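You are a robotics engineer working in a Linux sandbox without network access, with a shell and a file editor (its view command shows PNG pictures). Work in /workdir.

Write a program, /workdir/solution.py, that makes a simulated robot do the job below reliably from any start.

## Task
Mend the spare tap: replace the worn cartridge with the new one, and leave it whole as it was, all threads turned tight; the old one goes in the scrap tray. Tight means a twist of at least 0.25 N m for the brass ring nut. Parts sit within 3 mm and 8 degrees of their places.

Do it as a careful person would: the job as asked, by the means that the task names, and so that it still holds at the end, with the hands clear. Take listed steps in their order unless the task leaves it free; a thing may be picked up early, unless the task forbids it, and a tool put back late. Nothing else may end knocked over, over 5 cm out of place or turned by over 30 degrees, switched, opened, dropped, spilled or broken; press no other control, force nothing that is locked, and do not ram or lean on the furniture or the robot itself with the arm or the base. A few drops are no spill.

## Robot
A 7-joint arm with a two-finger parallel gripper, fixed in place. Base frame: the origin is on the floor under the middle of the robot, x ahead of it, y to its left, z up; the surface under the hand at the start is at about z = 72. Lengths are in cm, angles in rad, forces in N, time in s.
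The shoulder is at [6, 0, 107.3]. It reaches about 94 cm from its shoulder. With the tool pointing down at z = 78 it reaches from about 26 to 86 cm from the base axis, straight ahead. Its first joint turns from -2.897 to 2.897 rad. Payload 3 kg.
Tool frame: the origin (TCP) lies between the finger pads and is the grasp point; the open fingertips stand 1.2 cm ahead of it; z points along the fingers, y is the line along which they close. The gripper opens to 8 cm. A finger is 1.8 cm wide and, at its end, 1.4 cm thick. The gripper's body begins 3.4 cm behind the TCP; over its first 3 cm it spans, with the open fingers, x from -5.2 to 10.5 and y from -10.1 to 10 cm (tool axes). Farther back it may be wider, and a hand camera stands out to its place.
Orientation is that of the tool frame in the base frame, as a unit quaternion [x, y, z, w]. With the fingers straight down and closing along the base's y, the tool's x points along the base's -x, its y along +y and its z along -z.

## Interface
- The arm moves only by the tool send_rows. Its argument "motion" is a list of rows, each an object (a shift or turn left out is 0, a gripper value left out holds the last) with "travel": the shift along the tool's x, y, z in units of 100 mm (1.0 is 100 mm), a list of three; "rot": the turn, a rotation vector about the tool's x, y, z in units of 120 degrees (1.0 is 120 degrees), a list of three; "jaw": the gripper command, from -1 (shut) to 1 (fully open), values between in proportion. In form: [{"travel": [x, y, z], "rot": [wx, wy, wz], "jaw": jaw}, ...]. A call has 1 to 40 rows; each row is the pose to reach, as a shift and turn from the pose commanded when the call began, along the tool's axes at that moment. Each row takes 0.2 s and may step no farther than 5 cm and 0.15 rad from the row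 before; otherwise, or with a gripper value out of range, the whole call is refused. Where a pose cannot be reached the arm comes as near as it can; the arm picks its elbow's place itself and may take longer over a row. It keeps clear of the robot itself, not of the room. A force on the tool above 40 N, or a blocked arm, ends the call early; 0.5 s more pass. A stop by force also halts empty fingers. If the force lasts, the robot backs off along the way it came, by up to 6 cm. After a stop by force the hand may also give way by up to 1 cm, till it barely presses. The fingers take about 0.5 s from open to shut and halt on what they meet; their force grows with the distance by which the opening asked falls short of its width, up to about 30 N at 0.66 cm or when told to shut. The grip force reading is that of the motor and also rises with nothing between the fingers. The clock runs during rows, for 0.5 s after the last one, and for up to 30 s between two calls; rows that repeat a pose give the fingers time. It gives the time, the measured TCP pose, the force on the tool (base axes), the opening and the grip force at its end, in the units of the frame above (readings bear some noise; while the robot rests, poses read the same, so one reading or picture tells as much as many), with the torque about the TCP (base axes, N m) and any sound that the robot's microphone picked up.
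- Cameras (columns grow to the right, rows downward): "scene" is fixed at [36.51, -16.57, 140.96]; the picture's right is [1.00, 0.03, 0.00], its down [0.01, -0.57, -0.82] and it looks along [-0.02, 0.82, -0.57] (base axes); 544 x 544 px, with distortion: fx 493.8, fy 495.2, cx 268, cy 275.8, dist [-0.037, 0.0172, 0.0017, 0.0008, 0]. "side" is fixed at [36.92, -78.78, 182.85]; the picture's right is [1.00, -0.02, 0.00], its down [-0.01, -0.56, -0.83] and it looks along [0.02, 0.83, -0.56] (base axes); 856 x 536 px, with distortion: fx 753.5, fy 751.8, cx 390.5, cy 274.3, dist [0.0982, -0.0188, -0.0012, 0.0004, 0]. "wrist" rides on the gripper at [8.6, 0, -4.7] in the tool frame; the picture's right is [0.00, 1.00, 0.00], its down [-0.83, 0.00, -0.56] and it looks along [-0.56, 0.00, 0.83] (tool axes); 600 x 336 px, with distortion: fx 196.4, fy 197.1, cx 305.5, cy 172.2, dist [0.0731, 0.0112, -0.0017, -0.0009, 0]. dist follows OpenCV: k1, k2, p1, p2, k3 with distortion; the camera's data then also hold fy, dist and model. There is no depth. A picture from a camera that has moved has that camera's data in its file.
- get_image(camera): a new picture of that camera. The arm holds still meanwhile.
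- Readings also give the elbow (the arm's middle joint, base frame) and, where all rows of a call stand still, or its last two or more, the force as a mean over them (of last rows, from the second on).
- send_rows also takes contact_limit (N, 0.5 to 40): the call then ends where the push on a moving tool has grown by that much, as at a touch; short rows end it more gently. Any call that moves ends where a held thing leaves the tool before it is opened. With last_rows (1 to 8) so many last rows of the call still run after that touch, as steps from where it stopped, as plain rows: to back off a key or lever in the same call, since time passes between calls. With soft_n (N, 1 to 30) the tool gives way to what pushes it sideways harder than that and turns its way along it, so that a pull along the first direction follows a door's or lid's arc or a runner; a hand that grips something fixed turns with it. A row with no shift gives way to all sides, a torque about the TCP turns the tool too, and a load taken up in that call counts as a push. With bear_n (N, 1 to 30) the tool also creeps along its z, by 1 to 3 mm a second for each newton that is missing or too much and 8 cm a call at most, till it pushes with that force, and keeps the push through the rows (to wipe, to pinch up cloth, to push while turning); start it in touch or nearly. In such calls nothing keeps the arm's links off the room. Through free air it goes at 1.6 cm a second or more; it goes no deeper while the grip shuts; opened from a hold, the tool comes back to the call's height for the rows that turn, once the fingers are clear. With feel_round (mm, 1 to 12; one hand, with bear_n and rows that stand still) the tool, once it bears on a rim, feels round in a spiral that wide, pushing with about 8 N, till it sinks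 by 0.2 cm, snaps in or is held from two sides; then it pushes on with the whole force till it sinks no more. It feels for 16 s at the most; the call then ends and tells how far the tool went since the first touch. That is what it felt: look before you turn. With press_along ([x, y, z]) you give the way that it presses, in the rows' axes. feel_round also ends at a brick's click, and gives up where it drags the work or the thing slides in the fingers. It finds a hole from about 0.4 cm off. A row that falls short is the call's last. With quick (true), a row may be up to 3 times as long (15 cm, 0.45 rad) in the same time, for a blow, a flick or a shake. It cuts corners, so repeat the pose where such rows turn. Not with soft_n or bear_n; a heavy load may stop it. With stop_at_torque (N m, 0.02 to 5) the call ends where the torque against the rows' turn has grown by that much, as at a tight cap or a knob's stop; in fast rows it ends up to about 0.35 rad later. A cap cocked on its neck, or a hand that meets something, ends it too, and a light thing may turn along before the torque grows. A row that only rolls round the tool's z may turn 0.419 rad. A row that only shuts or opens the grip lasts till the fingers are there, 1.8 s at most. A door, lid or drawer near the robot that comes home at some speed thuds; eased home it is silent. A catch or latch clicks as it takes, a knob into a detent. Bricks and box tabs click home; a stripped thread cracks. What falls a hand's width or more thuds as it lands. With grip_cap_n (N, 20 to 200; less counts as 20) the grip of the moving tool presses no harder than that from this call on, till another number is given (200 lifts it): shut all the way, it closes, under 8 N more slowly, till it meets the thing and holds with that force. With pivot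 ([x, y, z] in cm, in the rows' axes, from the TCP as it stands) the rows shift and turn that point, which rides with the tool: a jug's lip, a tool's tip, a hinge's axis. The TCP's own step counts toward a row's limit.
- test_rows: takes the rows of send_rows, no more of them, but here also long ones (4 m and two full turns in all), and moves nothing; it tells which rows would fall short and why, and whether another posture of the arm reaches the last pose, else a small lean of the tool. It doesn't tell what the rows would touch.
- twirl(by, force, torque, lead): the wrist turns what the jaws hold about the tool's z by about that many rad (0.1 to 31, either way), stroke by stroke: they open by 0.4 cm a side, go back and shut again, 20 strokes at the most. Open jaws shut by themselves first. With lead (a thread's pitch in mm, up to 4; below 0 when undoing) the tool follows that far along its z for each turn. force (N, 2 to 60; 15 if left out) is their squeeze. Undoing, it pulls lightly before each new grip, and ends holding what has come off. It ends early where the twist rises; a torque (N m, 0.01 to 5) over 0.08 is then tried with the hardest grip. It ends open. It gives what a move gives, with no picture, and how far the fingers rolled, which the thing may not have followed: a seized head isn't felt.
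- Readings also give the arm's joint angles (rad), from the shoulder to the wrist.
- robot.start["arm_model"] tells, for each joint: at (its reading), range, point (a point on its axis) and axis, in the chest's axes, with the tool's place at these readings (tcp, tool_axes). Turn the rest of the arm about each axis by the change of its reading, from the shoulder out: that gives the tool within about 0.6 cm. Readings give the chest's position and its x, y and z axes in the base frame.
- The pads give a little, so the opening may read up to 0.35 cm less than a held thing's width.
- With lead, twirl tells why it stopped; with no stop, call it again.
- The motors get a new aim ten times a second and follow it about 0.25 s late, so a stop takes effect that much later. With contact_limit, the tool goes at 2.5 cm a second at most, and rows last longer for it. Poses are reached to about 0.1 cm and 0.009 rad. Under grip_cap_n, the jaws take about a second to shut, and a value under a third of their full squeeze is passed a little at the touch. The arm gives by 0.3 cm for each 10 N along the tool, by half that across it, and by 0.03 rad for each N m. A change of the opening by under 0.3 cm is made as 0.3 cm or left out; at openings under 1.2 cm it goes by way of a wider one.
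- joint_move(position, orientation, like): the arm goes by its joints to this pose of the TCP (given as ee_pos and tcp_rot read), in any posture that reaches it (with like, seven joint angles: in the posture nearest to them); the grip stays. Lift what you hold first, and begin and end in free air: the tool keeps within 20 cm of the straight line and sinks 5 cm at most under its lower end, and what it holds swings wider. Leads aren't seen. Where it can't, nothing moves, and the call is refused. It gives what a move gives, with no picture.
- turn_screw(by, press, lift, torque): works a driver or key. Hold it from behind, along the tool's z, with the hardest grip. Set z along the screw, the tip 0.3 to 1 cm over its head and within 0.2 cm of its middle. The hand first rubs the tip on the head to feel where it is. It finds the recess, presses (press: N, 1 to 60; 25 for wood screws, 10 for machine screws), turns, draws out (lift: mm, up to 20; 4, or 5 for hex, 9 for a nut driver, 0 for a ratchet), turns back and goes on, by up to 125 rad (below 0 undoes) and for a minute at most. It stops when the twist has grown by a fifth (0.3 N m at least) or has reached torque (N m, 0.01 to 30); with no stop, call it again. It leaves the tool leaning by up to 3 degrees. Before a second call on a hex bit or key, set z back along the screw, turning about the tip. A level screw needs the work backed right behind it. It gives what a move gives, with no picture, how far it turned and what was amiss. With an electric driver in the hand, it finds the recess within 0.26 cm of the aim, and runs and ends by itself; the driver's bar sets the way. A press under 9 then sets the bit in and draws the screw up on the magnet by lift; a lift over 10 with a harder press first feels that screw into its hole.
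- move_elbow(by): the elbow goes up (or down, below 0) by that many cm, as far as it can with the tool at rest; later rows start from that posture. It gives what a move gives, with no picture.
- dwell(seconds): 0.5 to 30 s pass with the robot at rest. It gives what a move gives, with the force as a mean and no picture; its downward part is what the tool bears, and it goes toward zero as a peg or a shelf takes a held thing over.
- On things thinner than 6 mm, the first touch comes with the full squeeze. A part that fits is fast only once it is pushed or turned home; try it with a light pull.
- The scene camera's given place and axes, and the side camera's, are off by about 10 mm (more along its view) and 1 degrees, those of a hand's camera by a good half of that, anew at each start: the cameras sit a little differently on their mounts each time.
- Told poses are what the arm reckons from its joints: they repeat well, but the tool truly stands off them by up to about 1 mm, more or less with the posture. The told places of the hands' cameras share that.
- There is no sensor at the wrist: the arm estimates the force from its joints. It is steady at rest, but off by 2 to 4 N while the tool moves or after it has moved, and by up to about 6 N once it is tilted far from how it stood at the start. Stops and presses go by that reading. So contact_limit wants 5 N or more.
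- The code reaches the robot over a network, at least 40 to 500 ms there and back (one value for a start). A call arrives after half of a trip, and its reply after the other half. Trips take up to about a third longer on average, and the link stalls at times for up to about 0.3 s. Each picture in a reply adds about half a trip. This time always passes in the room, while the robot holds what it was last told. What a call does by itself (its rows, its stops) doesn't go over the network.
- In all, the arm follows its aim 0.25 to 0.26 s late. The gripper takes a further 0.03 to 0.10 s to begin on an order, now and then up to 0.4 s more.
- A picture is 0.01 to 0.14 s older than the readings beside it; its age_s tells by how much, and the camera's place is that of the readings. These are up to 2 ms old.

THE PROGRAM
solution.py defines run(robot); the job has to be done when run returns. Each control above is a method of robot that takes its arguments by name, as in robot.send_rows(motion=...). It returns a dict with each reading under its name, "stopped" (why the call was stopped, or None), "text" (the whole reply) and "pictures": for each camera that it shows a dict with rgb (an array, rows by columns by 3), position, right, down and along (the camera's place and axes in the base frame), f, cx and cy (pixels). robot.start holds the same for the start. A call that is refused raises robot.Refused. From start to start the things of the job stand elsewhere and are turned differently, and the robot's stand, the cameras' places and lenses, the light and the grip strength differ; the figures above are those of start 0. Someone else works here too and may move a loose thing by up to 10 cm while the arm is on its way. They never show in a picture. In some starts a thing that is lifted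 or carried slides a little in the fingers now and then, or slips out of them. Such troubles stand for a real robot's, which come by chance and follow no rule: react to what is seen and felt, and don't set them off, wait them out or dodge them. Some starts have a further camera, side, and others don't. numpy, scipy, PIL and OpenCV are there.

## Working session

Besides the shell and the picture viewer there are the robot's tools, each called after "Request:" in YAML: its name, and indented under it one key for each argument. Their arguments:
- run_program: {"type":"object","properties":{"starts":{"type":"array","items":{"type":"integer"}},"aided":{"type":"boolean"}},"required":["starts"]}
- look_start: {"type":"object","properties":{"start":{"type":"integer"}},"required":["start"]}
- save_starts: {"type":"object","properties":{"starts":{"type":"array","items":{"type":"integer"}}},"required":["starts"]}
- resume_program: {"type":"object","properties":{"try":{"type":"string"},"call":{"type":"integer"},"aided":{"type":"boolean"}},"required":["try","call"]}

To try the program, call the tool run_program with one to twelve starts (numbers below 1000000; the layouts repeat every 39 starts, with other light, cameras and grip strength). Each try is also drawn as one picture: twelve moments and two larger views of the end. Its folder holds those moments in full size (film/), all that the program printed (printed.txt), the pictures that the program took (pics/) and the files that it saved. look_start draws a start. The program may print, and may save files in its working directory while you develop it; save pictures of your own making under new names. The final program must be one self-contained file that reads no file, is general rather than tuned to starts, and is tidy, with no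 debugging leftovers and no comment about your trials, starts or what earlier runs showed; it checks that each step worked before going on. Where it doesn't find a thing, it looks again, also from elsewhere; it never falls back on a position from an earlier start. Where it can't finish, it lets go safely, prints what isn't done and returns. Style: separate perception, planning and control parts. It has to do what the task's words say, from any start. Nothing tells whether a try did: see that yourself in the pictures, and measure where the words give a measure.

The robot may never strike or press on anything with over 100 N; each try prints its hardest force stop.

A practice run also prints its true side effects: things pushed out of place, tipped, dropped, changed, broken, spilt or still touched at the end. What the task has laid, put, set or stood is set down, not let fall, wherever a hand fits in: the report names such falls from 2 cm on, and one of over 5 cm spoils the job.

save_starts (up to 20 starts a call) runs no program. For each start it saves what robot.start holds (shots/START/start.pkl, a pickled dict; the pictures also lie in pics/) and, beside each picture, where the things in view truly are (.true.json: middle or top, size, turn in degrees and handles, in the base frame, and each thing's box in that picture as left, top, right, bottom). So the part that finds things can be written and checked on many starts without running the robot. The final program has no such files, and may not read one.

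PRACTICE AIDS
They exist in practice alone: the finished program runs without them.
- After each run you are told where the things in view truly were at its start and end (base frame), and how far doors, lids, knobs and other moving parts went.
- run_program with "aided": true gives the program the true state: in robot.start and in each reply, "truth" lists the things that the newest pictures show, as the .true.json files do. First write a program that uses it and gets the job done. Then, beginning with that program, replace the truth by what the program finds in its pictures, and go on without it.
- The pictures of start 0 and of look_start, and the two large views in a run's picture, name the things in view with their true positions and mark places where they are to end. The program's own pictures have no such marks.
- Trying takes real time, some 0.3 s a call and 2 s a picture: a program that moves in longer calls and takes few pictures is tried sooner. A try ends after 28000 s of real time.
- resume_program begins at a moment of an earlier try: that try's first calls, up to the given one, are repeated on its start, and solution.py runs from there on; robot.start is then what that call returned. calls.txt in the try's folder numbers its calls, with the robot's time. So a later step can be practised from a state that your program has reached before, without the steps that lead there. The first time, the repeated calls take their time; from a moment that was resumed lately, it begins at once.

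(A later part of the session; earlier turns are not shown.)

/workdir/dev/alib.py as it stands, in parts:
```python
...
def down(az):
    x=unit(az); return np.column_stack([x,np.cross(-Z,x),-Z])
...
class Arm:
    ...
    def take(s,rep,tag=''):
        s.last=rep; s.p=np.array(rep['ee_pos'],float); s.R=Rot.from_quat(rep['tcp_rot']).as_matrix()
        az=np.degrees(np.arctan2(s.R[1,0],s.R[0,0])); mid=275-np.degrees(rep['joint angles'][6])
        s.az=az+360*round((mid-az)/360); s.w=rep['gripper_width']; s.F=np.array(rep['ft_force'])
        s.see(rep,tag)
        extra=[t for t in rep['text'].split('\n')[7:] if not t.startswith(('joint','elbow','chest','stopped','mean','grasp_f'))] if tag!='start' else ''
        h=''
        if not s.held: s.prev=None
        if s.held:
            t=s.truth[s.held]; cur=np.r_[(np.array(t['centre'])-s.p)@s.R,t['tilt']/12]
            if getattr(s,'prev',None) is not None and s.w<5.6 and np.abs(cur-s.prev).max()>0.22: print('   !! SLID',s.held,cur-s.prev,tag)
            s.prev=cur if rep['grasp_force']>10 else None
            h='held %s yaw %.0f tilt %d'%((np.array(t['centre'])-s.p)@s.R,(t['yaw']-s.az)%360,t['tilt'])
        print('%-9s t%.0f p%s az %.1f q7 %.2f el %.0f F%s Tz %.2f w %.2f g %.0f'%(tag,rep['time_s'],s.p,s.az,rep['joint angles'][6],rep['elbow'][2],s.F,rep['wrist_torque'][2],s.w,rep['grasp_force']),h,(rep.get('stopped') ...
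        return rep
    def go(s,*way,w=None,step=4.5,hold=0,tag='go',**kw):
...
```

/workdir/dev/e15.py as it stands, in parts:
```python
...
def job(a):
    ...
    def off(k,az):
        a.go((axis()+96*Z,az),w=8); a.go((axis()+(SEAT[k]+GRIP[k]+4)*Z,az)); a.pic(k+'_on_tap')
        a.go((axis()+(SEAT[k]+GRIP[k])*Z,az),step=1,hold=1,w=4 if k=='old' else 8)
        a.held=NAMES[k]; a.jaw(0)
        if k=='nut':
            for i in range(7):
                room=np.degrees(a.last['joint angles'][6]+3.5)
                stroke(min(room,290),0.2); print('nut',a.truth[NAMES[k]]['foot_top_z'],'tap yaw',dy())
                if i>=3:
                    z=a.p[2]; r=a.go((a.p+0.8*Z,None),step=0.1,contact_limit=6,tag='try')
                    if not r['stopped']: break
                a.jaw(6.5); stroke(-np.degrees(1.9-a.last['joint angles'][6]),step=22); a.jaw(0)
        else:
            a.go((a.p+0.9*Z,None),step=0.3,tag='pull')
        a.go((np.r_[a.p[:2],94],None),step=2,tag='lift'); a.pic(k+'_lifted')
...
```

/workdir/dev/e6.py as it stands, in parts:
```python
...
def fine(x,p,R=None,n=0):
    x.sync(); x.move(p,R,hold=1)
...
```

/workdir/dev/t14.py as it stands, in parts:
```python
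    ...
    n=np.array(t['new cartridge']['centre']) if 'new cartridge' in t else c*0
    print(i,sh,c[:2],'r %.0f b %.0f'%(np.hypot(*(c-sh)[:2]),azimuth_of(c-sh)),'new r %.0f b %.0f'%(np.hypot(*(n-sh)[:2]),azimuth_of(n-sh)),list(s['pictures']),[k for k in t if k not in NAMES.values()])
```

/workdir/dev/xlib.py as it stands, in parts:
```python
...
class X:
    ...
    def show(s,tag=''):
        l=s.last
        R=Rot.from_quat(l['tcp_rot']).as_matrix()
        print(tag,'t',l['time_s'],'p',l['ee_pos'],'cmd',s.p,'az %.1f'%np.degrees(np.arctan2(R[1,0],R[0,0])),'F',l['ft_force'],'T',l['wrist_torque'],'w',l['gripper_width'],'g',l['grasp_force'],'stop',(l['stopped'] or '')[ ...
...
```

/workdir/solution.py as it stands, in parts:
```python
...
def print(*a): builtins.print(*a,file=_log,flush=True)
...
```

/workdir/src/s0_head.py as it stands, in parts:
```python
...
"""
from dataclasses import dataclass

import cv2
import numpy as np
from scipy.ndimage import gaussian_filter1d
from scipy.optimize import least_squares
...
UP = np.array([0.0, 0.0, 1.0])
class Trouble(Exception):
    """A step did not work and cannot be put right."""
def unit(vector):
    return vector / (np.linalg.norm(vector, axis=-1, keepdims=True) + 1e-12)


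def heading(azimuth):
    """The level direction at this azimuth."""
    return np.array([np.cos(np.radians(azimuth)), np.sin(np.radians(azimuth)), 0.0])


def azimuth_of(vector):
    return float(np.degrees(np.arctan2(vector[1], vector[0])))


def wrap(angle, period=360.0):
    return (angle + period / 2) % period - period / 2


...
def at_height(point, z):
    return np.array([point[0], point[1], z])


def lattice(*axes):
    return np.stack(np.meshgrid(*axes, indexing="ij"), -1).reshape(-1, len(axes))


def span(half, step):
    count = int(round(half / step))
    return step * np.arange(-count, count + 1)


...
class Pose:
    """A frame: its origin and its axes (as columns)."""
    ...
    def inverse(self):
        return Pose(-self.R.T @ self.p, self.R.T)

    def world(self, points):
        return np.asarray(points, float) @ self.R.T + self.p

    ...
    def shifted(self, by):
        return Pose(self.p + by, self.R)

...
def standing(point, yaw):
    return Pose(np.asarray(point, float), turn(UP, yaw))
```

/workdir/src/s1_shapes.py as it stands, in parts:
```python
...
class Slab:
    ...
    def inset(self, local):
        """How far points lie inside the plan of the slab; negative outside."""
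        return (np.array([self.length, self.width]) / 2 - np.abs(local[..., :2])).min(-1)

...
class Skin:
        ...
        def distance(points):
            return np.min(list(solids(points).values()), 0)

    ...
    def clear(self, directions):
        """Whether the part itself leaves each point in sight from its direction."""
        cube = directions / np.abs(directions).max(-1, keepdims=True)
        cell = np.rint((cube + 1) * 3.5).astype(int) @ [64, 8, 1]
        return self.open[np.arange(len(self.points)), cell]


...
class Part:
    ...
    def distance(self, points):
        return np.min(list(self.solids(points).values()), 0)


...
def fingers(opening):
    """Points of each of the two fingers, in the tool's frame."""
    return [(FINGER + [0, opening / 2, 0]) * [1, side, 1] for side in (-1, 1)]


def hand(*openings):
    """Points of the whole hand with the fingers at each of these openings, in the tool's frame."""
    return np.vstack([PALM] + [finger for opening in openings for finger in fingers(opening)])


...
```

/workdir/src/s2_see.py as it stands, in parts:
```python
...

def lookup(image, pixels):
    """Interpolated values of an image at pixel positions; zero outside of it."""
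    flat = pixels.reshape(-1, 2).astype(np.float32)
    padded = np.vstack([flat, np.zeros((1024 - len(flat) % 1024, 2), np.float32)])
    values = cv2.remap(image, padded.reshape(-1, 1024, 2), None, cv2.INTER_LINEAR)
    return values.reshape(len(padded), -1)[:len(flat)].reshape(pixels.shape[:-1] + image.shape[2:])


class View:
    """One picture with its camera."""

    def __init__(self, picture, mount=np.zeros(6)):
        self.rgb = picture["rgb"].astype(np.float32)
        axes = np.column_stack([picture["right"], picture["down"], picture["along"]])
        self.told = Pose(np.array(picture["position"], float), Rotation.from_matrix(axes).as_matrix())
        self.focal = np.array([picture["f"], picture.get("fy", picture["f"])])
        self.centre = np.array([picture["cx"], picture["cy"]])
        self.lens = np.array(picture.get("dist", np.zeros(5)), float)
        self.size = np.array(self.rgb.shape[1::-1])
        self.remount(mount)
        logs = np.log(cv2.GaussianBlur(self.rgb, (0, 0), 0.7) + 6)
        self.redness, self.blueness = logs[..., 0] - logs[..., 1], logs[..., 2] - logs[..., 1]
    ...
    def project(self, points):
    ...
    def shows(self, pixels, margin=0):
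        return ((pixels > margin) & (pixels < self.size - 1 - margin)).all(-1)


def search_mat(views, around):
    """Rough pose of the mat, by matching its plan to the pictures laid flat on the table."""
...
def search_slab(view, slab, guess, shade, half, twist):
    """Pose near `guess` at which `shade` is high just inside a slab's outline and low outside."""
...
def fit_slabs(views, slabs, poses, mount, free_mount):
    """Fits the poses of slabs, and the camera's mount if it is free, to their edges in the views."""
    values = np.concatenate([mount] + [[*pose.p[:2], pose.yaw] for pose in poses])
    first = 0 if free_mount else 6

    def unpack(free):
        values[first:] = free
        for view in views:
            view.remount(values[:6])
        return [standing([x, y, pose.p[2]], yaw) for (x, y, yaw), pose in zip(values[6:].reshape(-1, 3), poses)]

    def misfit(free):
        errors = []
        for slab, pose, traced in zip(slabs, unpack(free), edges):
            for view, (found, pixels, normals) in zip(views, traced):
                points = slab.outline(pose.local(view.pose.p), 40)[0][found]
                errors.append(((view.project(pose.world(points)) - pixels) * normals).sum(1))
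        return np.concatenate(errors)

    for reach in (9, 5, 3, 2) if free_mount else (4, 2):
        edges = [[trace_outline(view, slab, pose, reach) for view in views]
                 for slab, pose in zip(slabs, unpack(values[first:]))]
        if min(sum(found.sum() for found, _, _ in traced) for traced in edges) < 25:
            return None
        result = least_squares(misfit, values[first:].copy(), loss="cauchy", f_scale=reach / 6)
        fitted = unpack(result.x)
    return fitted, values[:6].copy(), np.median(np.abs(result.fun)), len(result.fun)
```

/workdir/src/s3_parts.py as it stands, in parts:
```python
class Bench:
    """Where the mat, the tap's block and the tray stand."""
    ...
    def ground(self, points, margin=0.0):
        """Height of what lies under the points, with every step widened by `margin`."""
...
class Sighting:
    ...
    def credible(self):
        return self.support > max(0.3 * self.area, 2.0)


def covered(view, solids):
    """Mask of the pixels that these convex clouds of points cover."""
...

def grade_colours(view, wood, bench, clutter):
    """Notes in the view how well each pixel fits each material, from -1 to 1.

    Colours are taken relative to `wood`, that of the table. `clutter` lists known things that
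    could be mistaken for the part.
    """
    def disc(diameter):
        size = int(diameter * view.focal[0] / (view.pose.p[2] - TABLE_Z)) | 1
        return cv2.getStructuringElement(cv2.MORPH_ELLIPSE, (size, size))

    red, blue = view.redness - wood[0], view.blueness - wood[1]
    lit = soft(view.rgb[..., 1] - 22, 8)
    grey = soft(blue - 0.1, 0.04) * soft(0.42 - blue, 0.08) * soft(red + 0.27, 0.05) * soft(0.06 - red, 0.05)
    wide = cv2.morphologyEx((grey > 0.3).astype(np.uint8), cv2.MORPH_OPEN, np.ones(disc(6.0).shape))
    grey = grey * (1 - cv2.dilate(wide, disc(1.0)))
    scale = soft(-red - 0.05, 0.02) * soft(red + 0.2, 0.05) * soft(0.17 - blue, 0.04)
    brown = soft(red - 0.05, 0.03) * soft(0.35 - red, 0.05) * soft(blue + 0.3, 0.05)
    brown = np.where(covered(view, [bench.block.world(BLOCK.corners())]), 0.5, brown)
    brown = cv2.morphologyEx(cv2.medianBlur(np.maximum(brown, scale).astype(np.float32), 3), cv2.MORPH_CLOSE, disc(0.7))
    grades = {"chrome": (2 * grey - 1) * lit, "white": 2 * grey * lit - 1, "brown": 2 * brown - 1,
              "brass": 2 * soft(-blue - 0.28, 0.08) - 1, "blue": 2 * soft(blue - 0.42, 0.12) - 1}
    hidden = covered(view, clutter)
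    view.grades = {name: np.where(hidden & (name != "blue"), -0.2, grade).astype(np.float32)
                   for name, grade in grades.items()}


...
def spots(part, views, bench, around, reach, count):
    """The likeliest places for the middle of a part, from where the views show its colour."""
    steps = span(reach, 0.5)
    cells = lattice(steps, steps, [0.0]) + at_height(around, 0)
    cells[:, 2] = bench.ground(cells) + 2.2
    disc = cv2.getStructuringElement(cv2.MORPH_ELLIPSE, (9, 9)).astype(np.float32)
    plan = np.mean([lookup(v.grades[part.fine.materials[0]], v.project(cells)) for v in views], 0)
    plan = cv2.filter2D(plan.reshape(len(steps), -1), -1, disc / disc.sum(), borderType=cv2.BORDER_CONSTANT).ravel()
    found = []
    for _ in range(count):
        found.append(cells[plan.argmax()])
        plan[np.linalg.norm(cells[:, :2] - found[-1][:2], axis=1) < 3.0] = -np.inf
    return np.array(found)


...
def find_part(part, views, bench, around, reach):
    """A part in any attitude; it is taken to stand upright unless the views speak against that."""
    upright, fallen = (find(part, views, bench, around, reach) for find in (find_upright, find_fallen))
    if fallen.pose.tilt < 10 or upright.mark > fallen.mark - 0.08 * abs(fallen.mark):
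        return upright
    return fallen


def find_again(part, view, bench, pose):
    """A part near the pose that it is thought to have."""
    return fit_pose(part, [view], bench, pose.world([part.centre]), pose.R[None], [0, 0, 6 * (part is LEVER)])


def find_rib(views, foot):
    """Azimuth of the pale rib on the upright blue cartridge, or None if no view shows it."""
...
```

```bash
cd /workdir && cat > src/s4_plan.py <<'E'


class Scene:
    """What is known: the bench, the parts on the tap and the poses of the parts that lie about."""

    def __init__(self, bench):
        self.bench = bench
        self.stack = [WORN, NUT, DOME, LEVER]
        self.loose = {}
        self.bare = []

    def home(self, part):
        return self.bench.tap @ standing(part.seat * UP, part.key or 0.0)

    def fixtures(self):
        return [self.bench.tap.world(cloud) for cloud in (TAP_BODY, SPOUT, LEAFLET)]

    def clouds(self, without=None):
        poses = {**{part: self.home(part) for part in self.stack}, **self.loose}
        return [pose.world(part.fine.points) for part, pose in poses.items() if part is not without]

    def in_tray(self, part):
        return part in self.loose and TRAY.inset(self.bench.tray.local(self.loose[part].world(part.centre))) > 1.5


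# ----------------------------------------------------------------------------------------------
# Planning
#
# A stance is a pose of the tool as six numbers: x, y, z, the azimuth of the camera's side of the
# hand, the pitch that lifts the camera, and the roll. A grip is the tool's pose in a part's frame.
# ----------------------------------------------------------------------------------------------

SHOULDER = np.array([6.0, 0.0, 107.3])
WRIST_BACK, WRIST_ASIDE, ARM_LENGTH = 21.0, 8.8, 71.6
WRIST_ZERO, WRIST_LOW, WRIST_HIGH = 184.0, -184.0, 94.0
OPEN = 8.0
CLEARANCE = 2.5
APPROACH = 7.0
GREATEST_DROP = 1.6
PARKING = lattice([0.0, -11, 11, -22, 22], [-19.5, -27.0], [0.0])


def tool_axes(angles):
    return Rotation.from_euler("ZYX", np.multiply(angles, [1, -1, 1]) + [0, 0, 180], degrees=True).as_matrix()


def frame_of(stance):
    return Pose(stance[:3], tool_axes(stance[3:]))


def stance_of(pose, wrist=(WRIST_LOW + WRIST_HIGH) / 2):
    """The stance for a pose, wound so that the wrist's last joint comes nearest to `wrist`."""
    azimuth, pitch, roll = Rotation.from_matrix(pose.R).as_euler("ZYX", degrees=True)
    near = azimuth_of(pose.p - SHOULDER) + WRIST_ZERO - wrist
    return np.r_[pose.p, near + wrap(azimuth - near), -pitch, wrap(roll - 180)]


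def downward(point, azimuth):
    return stance_of(Pose(point, tool_axes([azimuth, 0, 0])))


def backed(stance, by):
    """The stance drawn back along the tool."""
    return stance - np.r_[by * frame_of(stance).R[:, 2], 0, 0, 0]


def raised(stance, by):
    return stance + np.r_[by * UP, 0, 0, 0]


def wrist_angle(stance):
    return azimuth_of(stance[:3] - SHOULDER) + WRIST_ZERO - stance[3]


def overstretch(stance):
    """How much longer the arm would have to be for this stance."""
    along = frame_of(stance).R[:, 2]
    to_shoulder = SHOULDER - stance[:3] + WRIST_BACK * along
    aside = to_shoulder - (to_shoulder @ along) * along
    return np.linalg.norm(to_shoulder - WRIST_ASIDE * unit(aside)) - ARM_LENGTH


def reachable(stance, spare=0.5):
    return overstretch(stance) < -spare and WRIST_LOW < wrist_angle(stance) < WRIST_HIGH


def drawn_in(stance):
    """The stance, brought towards the robot as far as needed to reach it."""
    for _ in range(3):
        stance = stance - np.r_[max(overstretch(stance), 0) * heading(azimuth_of(stance[:3] - SHOULDER)), 0, 0, 0]
    return stance


class Relief:
    """The heights of everything on the table: `tight` as they are, `wide` with room all round."""

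    CELL, HALF = 0.25, 60.0

    def __init__(self, scene, without=None):
        self.frame = scene.bench.mat
        steps = span(self.HALF, self.CELL)
        heights = scene.bench.ground(self.frame.world(lattice(steps, steps, [0.0]))).reshape(len(steps), -1)
        points = np.vstack(scene.fixtures() + scene.clouds(without))
        np.maximum.at(heights, self.cells(points), points[:, 2])
        self.tight, self.wide = (cv2.dilate(heights, disc(size)) for size in (5, 15))

    def cells(self, points):
        local = np.clip(self.frame.local(points)[..., :2], -self.HALF, self.HALF)
        index = np.rint((local + self.HALF) / self.CELL).astype(int)
        return index[..., 0], index[..., 1]

    def rise(self, stances, body, heights):
        """How far the tool must rise from each stance for the body to be clear of the heights."""
        stances = np.atleast_2d(stances)
        points = body @ tool_axes(stances[:, 3:]).transpose(0, 2, 1) + stances[:, None, :3]
        return (heights[self.cells(points)] - points[..., 2]).max(1)

    def route(self, start, goal, body, level):
        """Stances that lead from `start` to over `goal`, clear of everything and not below `level`."""
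        change = np.abs(goal - start)
        count = 2 + int(max(np.linalg.norm(change[:3]), change[3:].sum() / 4))
        way = np.linspace(start, goal, count)
        way[:, 2] = level
        for _ in range(2):
            way = np.array([drawn_in(stance) for stance in way])
            way[:, 2] += np.maximum(self.rise(way, body, self.wide) + CLEARANCE, 0)
        way[:, 2] = maximum_filter1d(way[:, 2], 3)
        return way


def opening_for(width):
    return min(width + 3.1, OPEN)


def has_room(part, pose, stance, width, relief):
    """Whether the hand can come along its own axis to this stance and close on the part."""
    body = hand(opening_for(width), width + 0.6)
    way = np.array([backed(stance, by) for by in (0.0, 2.0, 4.5, APPROACH)])
    if relief.rise(way, body, relief.tight).max() > 0:
        return False
    return all(part.distance(pose.local(frame_of(each).world(body))).min() > 0.15 for each in way)


def fitting_grip(part, scene):
    """The best grip for fitting a part that stands upright, or None if there is none."""
    pose, relief = scene.loose[part], Relief(scene, part)
    height, width = part.hold
    options = []
    for side in part.sides:
        grip = Pose(height * UP, tool_axes([side, 0, 0]))
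        pick = stance_of(pose @ grip)
        fit = fitting_stance(part, grip, scene)
        if pose.tilt < 5 and reachable(pick) and abs(wrist_angle(fit)) < 125 and has_room(part, pose, pick, width, relief):
            options.append((abs(wrist_angle(pick)) + abs(wrist_angle(fit)), side, grip))
    return min(options)[2] if options else None


def fitting_stance(part, grip, scene):
    """Where the tool stands when the part, held in this grip, is home."""
    home = scene.home(part)
    if not part.keyed:
        home = standing(home.p, scene.bench.tap.yaw - 90 - grip.yaw)
    return stance_of(home @ grip)


def parking_spots(part, scene, near):
    """Bare places with room for the part, the nearest first; those by the table's edge come last."""
    others = np.vstack(scene.clouds(part) + scene.fixtures()[:2])
    free = [spot for spot in scene.bare if np.linalg.norm((others - spot)[:, :2], axis=1).min() > part.radius + 3.5]
    return sorted(free, key=lambda spot: np.linalg.norm((spot - near)[:2]) - 4 * scene.bench.mat.local(spot)[1])


def tray_spots(scene):
    return list(scene.bench.tray.world([[0, 0, 0], [0, -1, 0], [1, -1, 0], [0, -2, 0]]))


@dataclass
class Landing:
    """Where to let a part go: the stance, the part's pose there and how far it is off the ground."""

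    stance: np.ndarray
    pose: Pose
    drop: float


def landings(part, grip, width, pitch, azimuths, spots, scene, relief):
    """Ways to set down a held part with the tool at this pitch, in the order of the spots."""
    load, body = grip.local(part.coarse.points), hand(opening_for(width), width)
    for spot in spots:
        for azimuth in azimuths:
            axes = tool_axes([azimuth, pitch, 0])
            point = spot - axes @ grip.local(part.centre)
            touching = at_height(point, scene.bench.ground(spot) - (load @ axes[2]).min())
            stance = stance_of(Pose(touching, axes))
            drop = max(relief.rise(stance, body, relief.tight)[0] + 0.1, 0)
            level = relief.rise(stance, load, relief.tight)[0] < 0.05
            stance = raised(stance, drop)
            if level and drop < GREATEST_DROP and reachable(stance, 2.0):
                yield Landing(stance, frame_of(stance) @ grip.inverse(), drop)


def any_grips(part, pose, relief):
    """Grips across a part as it lies, each with its width, its lean to the part and its stance."""
    for (height, width), side in product(part.other_holds, range(0, 360, 15)):
        for lean in np.arange(-180, 180, 7.5):
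            grip = Pose(height * UP, tool_axes([side, lean, 0]))
            turned = pose @ grip
            if turned.R[2, 2] < -0.55 and abs(turned.R[2, 1]) < 0.35:
                stance = stance_of(turned)
                if stance[4] > -36 and reachable(stance, 1.5) and relief.rise(stance, hand(width), relief.tight) < 0:
                    yield grip, width, lean, stance


def tilt_cost(part, before, after):
    """How good it is to leave a part at this tilt; None if it would be no use."""
    if after <= part.steady:
        return 60 * after / part.steady
    if before > 115 and 75 <= after <= 92:
        return 200 + abs(after - 85)
    return 400 if abs(after - before) < 8 else None


def shifts(part, scene, spots, upright):
    """Ways to move a part to one of the spots, the best first, as (grip, width, landing).

    If it is to be `upright`, the hand pitches between taking it and setting it down. One that
    lies on its head gets only as far as its side in one go.
    """
    pose, relief = scene.loose[part], Relief(scene, part)
    options = []
    for grip, width, lean, pick in any_grips(part, pose, relief):
        effort = 0.5 * abs(pick[4]) + 3 * abs(pick[5]) + 0.05 * abs(wrist_angle(pick)) + 4 * abs(grip.p[2] - part.middle)
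        for pitch in np.arange(-30, 86, 7.5):
            tilt = abs(wrap(pitch - lean))
            cost = tilt_cost(part, pose.tilt, tilt) if upright else 3 * min(tilt, abs(tilt - 90))
            if cost is not None:
                options.append((cost + effort + 0.3 * abs(pitch) + 2 * max(pitch - 60, 0), len(options), grip, width, pick, pitch))
    roomy, landed = {}, set()
    for _, _, grip, width, pick, pitch in sorted(options):
        if id(grip) not in roomy:
            roomy[id(grip)] = has_room(part, pose, pick, width, relief)
        if roomy[id(grip)]:
            azimuths = scene.bench.tap.yaw + np.array([15, 180, -15, 45, 210, -90] if abs(pitch) > 10 else [-90, 180, 0])
            for landing in islice(landings(part, grip, width, pitch, azimuths, spots, scene, relief), 3):
                yield grip, width, landing
E
cat > src/s5_control.py <<'E'


# ----------------------------------------------------------------------------------------------
# Control
# ----------------------------------------------------------------------------------------------

FREE_PACE, CARRY_PACE, TOUCH_PACE = 3.5, 1.8, 0.4
THREAD_LEAD, THREAD_TURNS, TIGHT = 0.2, 3.0, 0.35
SURVEY = ((2, -8, 32, -90), (0, -8, 22, -90), (-3, 0, 28, 0), (0, 0, 27, -90), (0, 0, 27, 180))
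ATTEMPTS = 10


class Lost(Exception):
    """A part is no longer where it was thought to be."""

    def __init__(self, near):
        super().__init__("a part went astray")
        self.near = near


@dataclass
class Load:
    """What the fingers hold, and how."""

    part: Part
    grip: Pose
    width: float


class Arm:
    """The robot's controls and its latest readings."""

    def __init__(self, robot):
        self.robot, self.load, self.sounds = robot, None, []
        self.note(robot.start)

    def note(self, reply):
        self.pose = Pose(np.array(reply["ee_pos"], float), Rotation.from_quat(reply["tcp_rot"]).as_matrix())
        self.wrist = np.degrees(reply["joint angles"][6])
        self.stance = stance_of(self.pose, self.wrist)
        self.opening, self.force = reply["gripper_width"], np.array(reply["ft_force"], float)
        self.sounds += [line for line in reply.get("text", "").splitlines() if line.startswith("heard")]
        if self.load and self.opening < 0.3:
            self.load = None
            raise Lost(self.pose.p)
        return reply

    def heard(self, sound):
        return any(sound in line for line in self.sounds)

    def send(self, rows, **options):
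        return self.note(self.robot.send_rows(motion=rows, **options))

    def row(self, stance):
        step = self.pose.inverse() @ frame_of(stance)
        turned = Rotation.from_matrix(step.R).as_rotvec(degrees=True)
        return {"travel": (step.p / 10).tolist(), "rot": (turned / 120).tolist()}

    def can_reach(self, stances):
        way = np.vstack([self.stance, stances])
        halves = np.vstack([np.linspace(a, b, 4)[1:] for a, b in zip(way, way[1:])])
        try:
            return "fall short" not in self.robot.test_rows(motion=[self.row(each) for each in halves])["text"]
        except self.robot.Refused:
            return True

    def follow(self, stances, pace, **options):
        """Goes through the stances at `pace` cm a row; tells whether it was not stopped on the way."""
        way = np.vstack([self.stance, stances])
        change = np.abs(np.diff(way, axis=0))
        rows = np.maximum(np.linalg.norm(change[:, :3], axis=1) / pace, change[:, 3:].sum(1) / 7)
        marks = np.r_[0, np.cumsum(rows + 1e-6)]
        even = np.linspace(0, marks[-1], int(np.ceil(marks[-1])) + 1)[1:]
        steps = np.column_stack([np.interp(even, marks, column) for column in way.T])
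        for batch in np.array_split(steps, 1 + len(steps) // 39):
            if self.send([self.row(each) for each in [*batch, batch[-1]]], **options)["stopped"]:
                return False
            if np.linalg.norm(self.pose.p - batch[-1][:3]) > 1.5:
                return False
        return True

    def move(self, stances, pace=None):
        if not self.follow(stances, pace or (CARRY_PACE if self.load else FREE_PACE)):
            raise Trouble("the arm was held up on its way")

    def feel(self, stance, limit=6, pace=TOUCH_PACE):
        """Goes gently towards a stance; tells whether it got there without meeting anything."""
        return self.follow([stance], pace, contact_limit=limit)

    def jaws(self, opening):
        self.send([{"jaw": opening / 4 - 1}] * 3)

    def close_on(self, part, grip, width):
        """Shuts the fingers; tells whether what they hold is as wide as the part."""
        self.jaws(0)
        if width - 0.4 < self.opening < width + 0.35:
            self.load = Load(part, grip, width)
        return self.load is not None

    def let_go(self, opening):
        """Takes the push off the tool, then opens."""
        self.load = None
        if self.force[2] > 8:
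            self.move([raised(self.stance, 0.02 * self.force[2])], TOUCH_PACE)
        self.jaws(opening)

    def roll(self, angle, lead, step):
        """Turns the downward tool about the vertical and follows a thread of this lead."""
        shares = np.linspace(0, 1, int(np.ceil(abs(angle) / step)) + 1)[1:]
        rows = [{"travel": [0, 0, -lead * angle * share / 3600], "rot": [0, 0, -angle * share / 120]} for share in shares]
        return not self.send(rows)["stopped"]

    def twirl(self, radians):
        """Screws the nut down; tells how far the fingers turned (rad) and whether it came tight."""
        reply = self.note(self.robot.twirl(by=radians, force=15, lead=10 * THREAD_LEAD, torque=TIGHT))
        return abs(float(reply.get("fingers rolled", radians))), "torque" in (reply["stopped"] or "")

    def picture(self, camera="wrist"):
        return self.robot.get_image(camera=camera)["pictures"][camera]


class Scout:
    """Takes the hand's camera round and keeps the scene up to date."""

    def __init__(self, arm):
        self.arm, self.mount, self.wood, self.scene = arm, np.zeros(6), None, None

    def travel(self, goal):
        """Goes round everything to over `goal`; what is carried is kept low."""
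        arm, body = self.arm, hand(self.arm.opening)
        level = max(arm.stance[2], goal[2])
        if arm.load:
            body = np.vstack([body, arm.load.grip.local(arm.load.part.coarse.points)])
            level = min(arm.stance[2], goal[2])
        way = Relief(self.scene).route(arm.stance, goal, body, level)
        if not arm.load:
            lowest = goal[2] + max(Relief(self.scene).rise(way[-1], body, Relief(self.scene).wide)[0] + CLEARANCE + way[-1][2] - goal[2], 0)
            way = np.vstack([way, drawn_in(raised(goal, lowest - goal[2]))])
        arm.move(way)

    def view(self):
        view = View(self.arm.picture(), self.mount)
        view.fingers = [self.arm.pose.world(finger) for finger in fingers(self.arm.opening)]
        return view

    def view_from(self, point, azimuth):
        self.travel(downward(point, azimuth))
        return self.view()

    def graded(self, views, part):
        """The views, made ready for finding this part."""
        scene = self.scene
        clutter = [cloud[::7] for cloud in scene.fixtures()] + [scene.bench.tap.world(TAP_TOP)] + scene.clouds(part)
        for view in views:
            grade_colours(view, self.wood, scene.bench, clutter + view.fingers)
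        return views

    def find_mat(self):
        """Rough pose of the mat from the first pictures; failing that, from a look all round."""
        arm = self.arm
        pictures = arm.robot.start["pictures"]
        views = [View(pictures[name]) for name in ("scene", "wrist") if name in pictures]
        yield search_mat(views, arm.pose.p)
        views = [View(arm.picture("scene"))]
        for bearing in (25, 55, 85):
            point = SHOULDER + 50 * heading(bearing) + 3 * UP
            arm.move([raised(arm.stance, max(point[2] - arm.stance[2], 0)), downward(point, bearing + 180)])
            views.append(self.view())
        yield search_mat(views, SHOULDER + 60 * heading(55))

    def survey(self):
        """Measures the bench and the camera's mount, and finds the new cartridge."""
        for mat in self.find_mat():
            views = mat and self.measure_bench(mat)
            if views:
                break
        else:
            raise Trouble("the tap was not found")
        bench = self.scene.bench
        self.wood = wood_colour(views[0], bench.mat)
        self.scene.bare = [spot for spot in Pose(at_height(bench.tap.p, TABLE_Z), bench.mat.R).world(PARKING)
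                           if is_bare(views, self.wood, spot)]
        sighting = find_part(NEW, self.graded(views, NEW), bench, bench.mat.world([-16, 0, 0]), 13)
        if sighting.credible:
            self.record(NEW, sighting.pose, views)
        elif not self.locate(NEW, bench.mat.world([-16, 0, 0])):
            raise Trouble("the new cartridge was not found")

    def measure_bench(self, mat):
        """Looks at the mat from several sides; gives the views if they show it and the block."""
        def set_up(mat, block):
            self.scene = Scene(Bench(mat, block, mat @ standing(TRAY_ON_MAT, 0)))

        set_up(mat, mat.shifted(MAT.height * UP))
        views = []
        for *point, azimuth in SURVEY:
            tap = self.scene.bench.tap
            views.append(self.view_from(tap.world(point), tap.yaw + azimuth))
            if len(views) == 1:
                mat, mat_fit = search_slab(views[0], MAT, mat, views[0].green, 8, 10)
                block, block_fit = search_slab(views[0], BLOCK, mat.shifted(MAT.height * UP), 1 - views[0].green, 8, 14)
                if min(mat_fit, block_fit) < 0.25:
                    return None
                set_up(mat, block)
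        fitted = fit_slabs(views, [MAT, BLOCK], [mat, block], self.mount, True)
        if fitted is None:
            return None
        set_up(*fitted[0])
        self.mount = fitted[1]
        return views

    def measure_tap(self):
        """Finds the tap anew, for it slides on the mat while it is worked on."""
        bench = self.scene.bench
        for point, reach in (([0, 0, 23], 1.6), ([0, -8, 27], 11)):
            view = self.view_from(bench.tap.world(point), bench.tap.yaw - 90)
            block, fit = search_slab(view, BLOCK, bench.block, 1 - view.green, reach, 20)
            fitted = fit > 0.25 and fit_slabs([view], [BLOCK], [block], self.mount, False)
            if fitted:
                bench.block = fitted[0][0]
                return
        raise Trouble("the tap could not be measured")

    def measure_tray(self):
        bench = self.scene.bench
        for point in ([-5, -3, 25], [-5, -8, 32]):
            view = self.view_from(bench.tray.world(point), bench.mat.yaw - 90)
            tray, fit = search_slab(view, TRAY, bench.tray, view.red, 11, 20)
            if fit > 0.3:
                bench.tray = tray
                return
        raise Trouble("the scrap tray was not found")

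    def record(self, part, pose, views):
        """Notes where a part lies; the new cartridge's turn counts as known only once its rib was seen."""
        self.scene.loose[part] = pose
        if part is NEW:
            rib = find_rib(views, pose.p) if pose.tilt < 5 else None
            self.rib_seen = rib is not None
            if self.rib_seen:
                self.scene.loose[part] = standing(pose.p, rib)

    def look_round(self, part, point):
        """Looks at a place from three sides; gives the views and what they show of the part."""
        bench, arm = self.scene.bench, self.arm
        near_tap = np.linalg.norm((point - bench.tap.p)[:2]) < 22
        point = at_height(point, bench.tap.p[2] + (22.5 if near_tap else 17))
        azimuths = azimuth_of(point - SHOULDER) + WRIST_ZERO - np.array([84, -36, -156])
        views = [self.view_from(point, azimuth) for azimuth in azimuths[::1 if arm.wrist > -36 else -1]]
        return views, find_part(part, self.graded(views, part), bench, point, 12)

    def locate(self, part, near, far=False):
        """Searches the table for a part around a point, or `far` and wide; tells whether it was found."""
        self.scene.loose.pop(part, None)
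        places = self.scene.bench.mat.world(lattice(span(36, 18), [-27, -10, 7], [0.0]))
        distances = np.linalg.norm((places - near)[:, :2], axis=1)
        for point in places[np.argsort(distances)] if far else [near]:
            views, sighting = self.look_round(part, point)
            middle = sighting.pose.world(part.centre)
            if sighting.credible and np.linalg.norm((middle - point)[:2]) > 5:
                views, sighting = self.look_round(part, middle)
            if sighting.credible:
                self.record(part, sighting.pose, views)
                return True
        return False

    def confirm(self, part):
        """Checks from where the hand is that a part lies as thought, and refines its place."""
        pose = self.scene.loose[part]
        sighting = find_again(part, self.graded([self.view()], part)[0], self.scene.bench, pose)
        if not sighting.credible or np.linalg.norm(sighting.pose.p - pose.p) > 1.0:
            raise Lost(pose.world(part.centre))
        self.scene.loose[part] = sighting.pose
E
```

```text
(no output)
```

```bash
cd /workdir && python - <<'E'
def sub(f,a,b,n=1):
    s=open(f).read(); assert a in s,(f,a); open(f,'w').write(s.replace(a,b) if n==0 else s.replace(a,b,n))
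sub('src/s0_head.py','from dataclasses import dataclass\n','from dataclasses import dataclass\nfrom itertools import islice, product\n')
sub('src/s0_head.py','import gaussian_filter1d','import gaussian_filter1d, maximum_filter1d')
sub('src/s2_see.py','''def lookup(image''','''def disc(size):
    return cv2.getStructuringElement(cv2.MORPH_ELLIPSE, (int(size) | 1, int(size) | 1))


def lookup(image''')
sub('src/s2_see.py','''    """One picture with its camera."""

    def __init__(self, picture, mount=np.zeros(6)):
        self.rgb = picture["rgb"].astype(np.float32)
''','''    """One picture with its camera and the points of the fingers that it shows."""

    def __init__(self, picture, mount=np.zeros(6), fingers=()):
        self.rgb, self.fingers, self.grades = picture["rgb"].astype(np.float32), list(fingers), {}
''')
sub('src/s2_see.py','''    return fitted, values[:6].copy(), np.median(np.abs(result.fun)), len(result.fun)''','''    return (fitted, values[:6].copy()) if np.median(np.abs(result.fun)) < 0.6 else None''')
sub('src/s3_parts.py','''        return self.support > max(0.3 * self.area, 2.0)''','''        return self.support > 1.5''')
sub('src/s3_parts.py','''def grade_colours(''','''def wood_colour(view, mat):
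    """Redness and blueness of the table in front of the mat."""
    pixels = view.project(mat.world(lattice(span(24, 2), [-14, -16, -18], [0])))
    return np.median(lookup(np.dstack([view.redness, view.blueness]), pixels[view.shows(pixels)]), 0)


def is_bare(views, wood, spot):
    """Whether some view shows nothing but table round this spot."""
    for view in views:
        pixels = view.project(spot + lattice(span(4, 1), span(4, 1), [0]))
        colours = lookup(np.dstack([view.redness, view.blueness]), pixels)
        if view.shows(pixels).all() and (np.abs(colours - wood).max(1) < 0.12).mean() > 0.95:
            return True
    return False


def grade_colours(''')
sub('src/s3_parts.py','''    def disc(diameter):
        size = int(diameter * view.focal[0] / (view.pose.p[2] - TABLE_Z)) | 1
        return cv2.getStructuringElement(cv2.MORPH_ELLIPSE, (size, size))

    red, blue''','''    cm = view.focal[0] / (view.pose.p[2] - TABLE_Z)
    red, blue''')
sub('src/s3_parts.py','np.ones(disc(6.0).shape)','np.ones(disc(6 * cm).shape)')
sub('src/s3_parts.py','disc(1.0)','disc(cm)')
sub('src/s3_parts.py','''    brown = cv2.morphologyEx(cv2.medianBlur(np.maximum(brown, scale).astype(np.float32), 3), cv2.MORPH_CLOSE, disc(0.7))''','''    brown = cv2.medianBlur(np.maximum(brown, scale).astype(np.float32), 3)
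    brown = cv2.morphologyEx(brown, cv2.MORPH_CLOSE, disc(0.7 * cm))''')
sub('src/s3_parts.py','hidden = covered(view, clutter)','hidden = covered(view, clutter + view.fingers)')
sub('src/s3_parts.py','''    disc = cv2.getStructuringElement(cv2.MORPH_ELLIPSE, (9, 9)).astype(np.float32)
''','')
sub('src/s3_parts.py','disc / disc.sum()','disc(9) / disc(9).sum()')
sub('src/s4_plan.py','''        self.bare = []
''','''        self.bare = []
        self.rib_seen = False
''')
sub('src/s4_plan.py','''        way[:, 2] = level
        for _ in range(2):
            way = np.array([drawn_in(stance) for stance in way])
            way[:, 2] += np.maximum(self.rise(way, body, self.wide) + CLEARANCE, 0)
        way[:, 2] = maximum_filter1d(way[:, 2], 3)
''','''        way[:, 2] = level
        way = np.vstack([way, goal])
        for _ in range(2):
            way = np.array([drawn_in(stance) for stance in way])
            way[:, 2] += np.maximum(self.rise(way, body, self.wide) + CLEARANCE, 0)
        way[:-1, 2] = maximum_filter1d(way[:-1, 2], 3)
''')
sub('src/s5_control.py','''        way = Relief(self.scene).route(arm.stance, goal, body, level)
        if not arm.load:
            lowest = goal[2] + max(Relief(self.scene).rise(way[-1], body, Relief(self.scene).wide)[0] + CLEARANCE + way[-1][2] - goal[2], 0)
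            way = np.vstack([way, drawn_in(raised(goal, lowest - goal[2]))])
        arm.move(way)

    def view(self):
        view = View(self.arm.picture(), self.mount)
        view.fingers = [self.arm.pose.world(finger) for finger in fingers(self.arm.opening)]
        return view
''','''        arm.move(Relief(self.scene).route(arm.stance, goal, body, level))

    def view(self):
        return View(self.arm.picture(), self.mount, map(self.arm.pose.world, fingers(self.arm.opening)))
''')
sub('src/s5_control.py','clutter + view.fingers)','clutter)')
sub('src/s5_control.py','''            self.rib_seen = rib is not None
            if self.rib_seen:''','''            self.scene.rib_seen = rib is not None
            if self.scene.rib_seen:''')
sub('src/s5_control.py','''    def __init__(self, near):
        super().__init__("a part went astray")
        self.near = near
''','''    def __init__(self, near, not_on_tap=False):
        super().__init__("a part went astray")
        self.near, self.not_on_tap = near, not_on_tap
''')
sub('src/s5_control.py','''    def close_on(self, part, grip, width):
        """Shuts the fingers; tells whether what they hold is as wide as the part."""
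        self.jaws(0)
        if width - 0.4 < self.opening < width + 0.35:
            self.load = Load(part, grip, width)
        return self.load is not None
''','''    def close_on(self, *loads):
        """Shuts the fingers; tells whether they hold one of these, going by its width, or else opens them."""
        before = self.opening
        self.jaws(0)
        self.load = next((load for load in loads if -0.4 < self.opening - load.width < 0.35), None)
        if self.load is None:
            self.jaws(min(before, OPEN))
        return self.load is not None
''')
E
cat > src/s6_job.py <<'E'


class Job:
    """The steps of the repair."""

    def __init__(self, robot):
        self.arm = Arm(robot)
        self.scout = Scout(self.arm)
        self.thread = 360 * THREAD_TURNS

    @property
    def scene(self):
        return self.scout.scene

    def see_through(self, step, part):
        """Repeats a step till it tells that it is done, finding the part again whenever it gets lost."""
        for _ in range(ATTEMPTS):
            try:
                if step(part):
                    return
            except Lost as lost:
                self.recover(part, lost)
        raise Trouble(f"the {part.name} would not go where it should")

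    def recover(self, part, lost):
        """Looks for a part; one that isn't seen nearby is first taken to have fallen back onto the tap."""
        self.withdraw()
        if part in self.scene.stack:
            self.scene.stack.remove(part)
        if self.scout.locate(part, lost.near):
            return
        if not lost.not_on_tap:
            self.scene.stack.append(part)
        elif not self.scout.locate(part, lost.near, far=True):
            raise Trouble(f"the {part.name} could not be found")

    def withdraw(self):
        self.arm.move([backed(self.arm.stance, 3), drawn_in(backed(self.arm.stance, APPROACH))], CARRY_PACE)
        if self.arm.opening < OPEN - 0.3:
            self.arm.jaws(OPEN)

    def ready(self, part):
        """The grip for fitting a part, if it stands ready for that."""
        if part in self.scene.loose and (part is not NEW or self.scene.rib_seen):
            return fitting_grip(part, self.scene)
        return None

    def set_aside(self, part):
        """Gets a part off the tap and upright where it can be taken for fitting."""
        if part in self.scene.stack:
            self.take_off(part)
            self.put_down(parking_spots(part, self.scene, self.arm.pose.p))
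        elif not self.ready(part):
            self.shift(part, parking_spots(part, self.scene, self.scene.loose[part].p), upright=True)
        return self.ready(part) is not None

    def scrap(self, part):
        self.scout.measure_tray()
        if part in self.scene.stack:
            self.take_off(part)
            self.put_down(tray_spots(self.scene))
        elif not self.scene.in_tray(part):
            self.shift(part, tray_spots(self.scene), upright=False)
        return self.scene.in_tray(part)

    def install(self, part):
        """Puts a part on the tap and makes it fast; one that won't go is set aside for another try."""
        arm, grip = self.arm, self.ready(part)
        if grip is None:
            self.set_aside(part)
            return False
        self.scout.measure_tap()
        self.pick(Load(part, grip, part.hold[1]))
        if not self.insert(part, fitting_stance(part, grip, self.scene)):
            self.pull_free()
            self.put_down(parking_spots(part, self.scene, arm.pose.p))
            return False
        self.scene.stack.append(part)
        fast = self.screw_down() if part is NUT else self.press_home(part)
        self.withdraw()
        return fast

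    def take_off(self, part):
        arm, scene = self.arm, self.scene
        self.scout.measure_tap()
        loads = [Load(part, Pose(height * UP, tool_axes([0, 0, 0])), width) for height, width in (part.hold, *part.other_holds)]
        stance = fitting_stance(part, loads[0].grip, scene)
        if part is NUT:
            stance[3] += wrist_angle(stance) - WRIST_HIGH
        self.scout.travel(stance)
        arm.feel(stance, limit=8, pace=0.8)
        if not arm.close_on(*loads):
            raise Lost(stance[:3], not_on_tap=True)
        if part is NUT:
            self.unscrew()
        else:
            self.pull_free()
        scene.stack.remove(part)

    def pull_free(self):
        """Lifts the held part a little and checks that the tap doesn't come along."""
        arm, low = self.arm, self.arm.stance
        arm.follow([raised(low, 0.9)], 0.3)
        if arm.force[2] < -8:
            arm.feel(low)
            arm.let_go(OPEN)
            raise Lost(low[:3])

    def unscrew(self):
        """Turns the held nut back, stroke by stroke, till a light pull lifts it."""
        arm, load = self.arm, self.arm.load
        for _ in range(7):
            stroke = min(arm.wrist + 200, 290)
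            if arm.roll(stroke, THREAD_LEAD, 15):
                self.thread -= stroke
            low = arm.stance
            if self.thread < -40:
                if arm.feel(raised(low, 0.8), pace=0.1):
                    self.thread = 0.0
                    return
                arm.move([low], TOUCH_PACE)
            arm.let_go(6.5)
            arm.roll(arm.wrist - 109, 0, 22)
            if not arm.close_on(load):
                raise Lost(low[:3])
        arm.let_go(OPEN)
        raise Trouble("the ring nut would not come off")

    def pick(self, load):
        """Takes up a loose part, looking again on the way down in case it has been moved."""
        arm, part = self.arm, load.part

        def stance():
            return stance_of(self.scene.loose[part] @ load.grip)

        self.scout.travel(backed(stance(), APPROACH))
        if opening_for(load.width) < OPEN:
            arm.jaws(opening_for(load.width))
        for back in (APPROACH, min(2.0 - load.grip.local(part.fine.points)[:, 2].min(), APPROACH - 1.5)):
            arm.move([backed(stance(), back)], CARRY_PACE)
            self.scout.confirm(part)
        arm.feel(stance(), limit=8, pace=0.6)
        if np.linalg.norm(arm.pose.p - stance()[:3]) > 0.5 or not arm.close_on(load):
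            raise Lost(arm.pose.p)
        del self.scene.loose[part]

    def shift(self, part, spots, upright):
        for grip, width, landing in islice(shifts(part, self.scene, spots, upright), 30):
            pick = stance_of(self.scene.loose[part] @ grip)
            if self.arm.can_reach([backed(pick, APPROACH), pick, raised(pick, 6), raised(landing.stance, 6), landing.stance]):
                self.pick(Load(part, grip, width))
                return self.land(landing)
        raise Trouble(f"the {part.name} lies where the hand can't take it")

    def put_down(self, spots):
        """Sets the held part down at the first of the spots that will do, without tilting it."""
        arm, scene = self.arm, self.scene
        azimuths = sorted(scene.bench.mat.yaw + np.array([0, 180, -90, -45]), key=lambda a: abs(wrap(a - arm.stance[3])))
        pitch = stance_of(arm.load.grip)[4]
        for landing in landings(arm.load.part, arm.load.grip, arm.load.width, pitch, azimuths, spots, scene, Relief(scene)):
            return self.land(landing)
        raise Trouble(f"there is no room to put the {arm.load.part.name} down")

    def land(self, landing):
        """Lowers the held part till it touches, lets it go and sees how it has come to rest."""
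        arm, load = self.arm, self.arm.load
        self.scout.travel(landing.stance)
        arm.feel(raised(landing.stance, -1.2 if landing.drop < 0.1 else 0))
        arm.let_go(opening_for(load.width))
        if landing.pose.tilt > 2 or landing.drop > 0.3 or load.part is NEW:
            raise Lost(landing.pose.world(load.part.centre))
        self.scene.loose[load.part] = standing(landing.pose.p, landing.pose.yaw)
        self.withdraw()
        self.scout.confirm(load.part)

    def insert(self, part, home):
        """Lowers the held part onto the tap, feeling for the way in; tells whether it went down."""
        arm = self.arm
        rest = raised(home, THREAD_LEAD * THREAD_TURNS) if part is NUT else home
        self.scout.travel(rest)
        arm.sounds.clear()
        arm.feel(raised(rest, -0.6))
        if arm.stance[2] > rest[2] + 0.4:
            arm.send([{}] * 3, bear_n=8, feel_round=4)
        return arm.stance[2] < rest[2] + (0.4 if part is NUT else 0.8)

    def press_home(self, part):
        """Pushes a part onto its seat and lets go; the dome and the lever must be heard to snap in."""
        arm = self.arm
        arm.send([{}] * 10, bear_n=15 if part is NEW else 30, soft_n=3)
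        arm.let_go(opening_for(arm.load.width))
        return part is NEW or arm.heard("snap")

    def screw_down(self):
        """Screws the nut on; tells whether it went the whole thread and then held the torque twice."""
        arm, rolled = self.arm, 0.0
        arm.let_go(6)
        for radians in (12, 12, 6):
            turned, tight = arm.twirl(radians)
            rolled += np.degrees(turned)
            if tight:
                break
        self.thread = min(rolled, 360 * THREAD_TURNS)
        return tight and rolled > 0.8 * 360 * THREAD_TURNS and arm.twirl(2)[1]

    def stand_clear(self):
        """Sets down whatever is still held and lifts the hand away from the work."""
        arm = self.arm
        if arm.load:
            try:
                self.put_down(parking_spots(arm.load.part, self.scene, arm.pose.p))
            except (Trouble, Lost):
                if arm.load:
                    arm.feel(raised(arm.stance, TABLE_Z - arm.stance[2]))
        arm.let_go(OPEN)
        if self.scene:
            self.withdraw()
            self.scout.travel(downward(self.scene.bench.tap.world([0, -14, 32]), self.scene.bench.tap.yaw - 90))


def run(robot):
    job = Job(robot)
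    steps = [(f"take off the {part.name}", job.set_aside, part) for part in (LEVER, DOME, NUT)]
    steps += [("put the worn cartridge in the scrap tray", job.scrap, WORN)]
    steps += [(f"fit the {part.name}", job.install, part) for part in (NEW, NUT, DOME, LEVER)]
    try:
        job.scout.survey()
        while steps:
            job.see_through(*steps[0][1:])
            print("Done:", steps.pop(0)[0])
    except (Trouble, robot.Refused) as trouble:
        print(f"Stopped: {trouble}. Not done:", "; ".join(step[0] for step in steps))
    try:
        job.stand_clear()
    except (Trouble, Lost, robot.Refused) as trouble:
        print(f"The hand could not be taken clear: {trouble}")
E
cat > dev/proxy.py <<'E'


# ---- development recorder ----
import pickle, traceback, time as _time, builtins, sys
np.set_printoptions(precision=2, suppress=True, linewidth=200)
_log = open('log.txt', 'w')
def log(*a): builtins.print(*a, file=_log, flush=True)
NAMES = {LEVER: 'chrome lever', DOME: 'chrome dome', NUT: 'brass ring nut', WORN: 'worn cartridge', NEW: 'new cartridge'}
MID = {LEVER: [4.05, 0, 2.15], DOME: [0, 0, 1.3], NUT: [0, 0, .95], WORN: [0.1, 0, 3.45], NEW: [0.1, 0, 3.45]}
class Proxy:
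    def __init__(s, robot):
        s.robot, s.start, s.Refused, s.truth, s.n, s.k, s.job = robot, robot.start, robot.Refused, {}, 0, 0, None
        s.last = robot.start; s.see(robot.start)
    def see(s, rep):
        t = rep.get('truth') or []
        for th in (t['things'] if isinstance(t, dict) else t): s.truth['floor' if 'top' in th else th['name']] = th
    def __getattr__(s, name):
        def call(**kw):
            who = '<'.join([f.name for f in traceback.extract_stack()[::-1] if f.name not in ('call', 'send', 'follow', 'picture', 'view', '<listcomp>', 'wrapped', 'view_from')][:3])
            s.k += 1; rep = getattr(s.robot, name)(**kw); s.see(rep)
            if name == 'get_image':
                pc = rep['pictures'][kw['camera']]; f = 'p%03d_%s' % (s.n, who.split('<')[0]); s.n += 1
                open(f + '.png', 'wb').write(cv2.imencode('.png', pc['rgb'][..., ::-1])[1].tobytes())
                a = s.job.arm
                pickle.dump({'pic': {k: v for k, v in pc.items() if k != 'rgb'}, 'ee': a.pose.p, 'R': a.pose.R, 'w': a.opening, 'truth': dict(s.truth)}, open(f + '.pkl', 'wb'))
                log('%3d     pic' % s.k, f)
            elif name == 'test_rows': log('%3d     test' % s.k, rep['text'][:200])
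            else:
                P = Pose(np.array(rep['ee_pos'], float), Rotation.from_quat(rep['tcp_rot']).as_matrix()); q7 = np.degrees(rep['joint angles'][6]); st = stance_of(P, q7)
                sc = s.job.scene; loc = sc.bench.tap.local(P.p) + [0, 0, 73] if sc else P.p
                extra = [t for t in rep['text'].split('\n')[7:] if not t.startswith(('joint', 'elbow', 'chest', 'stopped', 'mean', 'grasp_f'))]
                h = ''; ld = s.job.arm.load
                if ld and NAMES[ld.part] in s.truth and 'truth' in rep:
                    t = s.truth[NAMES[ld.part]]; h = 'off%s tilt %d' % (P.local(t['centre']) - ld.grip.local(MID[ld.part]), t['tilt'])
                log('%3d t%.0f %-28s n%d %s %s q7 %.0f F%s w %.2f' % (s.k, rep['time_s'], who, len(kw.get('motion', [])), loc, np.round(st[3:]).astype(int), q7, np.round(rep['ft_force']).astype(int), rep['gripper_width']), h, (rep.get('stopped') or '')[:60], extra or '')
            return rep
        return call
def _trace(cls, name, show):
    inner = getattr(cls, name)
    def wrapped(self, *a, **k):
        t0 = _time.process_time()
        try: out = inner(self, *a, **k)
        except Lost as e: log('      ##', name, 'LOST', e.near); raise
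        log('      ##', name, show(self, out, *a), '%.1fs' % (_time.process_time() - t0)); return out
    setattr(cls, name, wrapped)
def _part(sc, part):
    P = sc.loose.get(part); t = PX.truth.get(NAMES[part])
    if P is None: return part.name + ' not loose'
    s = '%s at %s yaw %.0f tilt %.0f' % (part.name, sc.bench.tap.local(P.p), P.yaw, P.tilt)
    if t and AIDED: s += ' | err %s yaw %.0f tilt %d' % (P.world(MID[part]) - t['centre'], wrap(P.yaw - t['yaw'] + (90 if part in (NEW, WORN) else 0)) * part.keyed, t['tilt'])
    return s
def _tap(sc):
    t = PX.truth.get('spare tap'); T = sc.bench.tap; s = 'tap %s yaw %.1f' % (T.p, T.yaw)
    if t and AIDED: s += ' | err %s %.1f' % ((T.p - t['centre'] + 5.25 * heading(t['yaw']))[:2], wrap(T.yaw - t['yaw']))
    return s
_trace(Scout, 'confirm', lambda s, o, part: _part(s.scene, part))
_trace(Scout, 'locate', lambda s, o, part, *a: _part(s.scene, part) + ' rib %s' % s.scene.rib_seen)
_trace(Scout, 'look_round', lambda s, o, part, *a: 'support %.1f area %.1f tilt %.0f' % (o[1].support, o[1].area, o[1].pose.tilt))
_trace(Scout, 'measure_tap', lambda s, o: _tap(s.scene))
_trace(Scout, 'survey', lambda s, o: '%s mount %s bare %d; %s rib %s' % (_tap(s.scene), s.mount, len(s.scene.bare), _part(s.scene, NEW), s.scene.rib_seen))
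for _n in ('set_aside', 'scrap', 'install'): _trace(Job, _n, lambda s, o, part: '======== %s %s' % (part.name, o))
_fa = find_again
def find_again(*a):
    o = _fa(*a); log('      ## find_again support %.1f area %.1f moved %s' % (o.support, o.area, o.pose.p - a[3].p)); return o
_init = Job.__init__
def _job(self, robot): robot.job = self; _init(self, robot)
Job.__init__ = _job
_run = run
def run(robot):
    global PX, AIDED
    PX = Proxy(robot); AIDED = bool(PX.truth)
    try: _run(PX)
    except Exception: log(traceback.format_exc()); raise
    finally:
        for k in list(NAMES.values()) + ['spare tap']: log(PX.truth.get(k))
E
cat > dev/build.sh <<'E'
#!/bin/bash
# build.sh [extra dev files]
cd /workdir; cat src/s*.py > solution.py; for f in "$@"; do cat dev/$f >> solution.py; done
E
chmod +x dev/build.sh; dev/build.sh proxy.py; python -m pyflakes solution.py 2>/dev/null | head; python -c "import ast;ast.parse(open('solution.py').read())"
```

```text
(no output)
```

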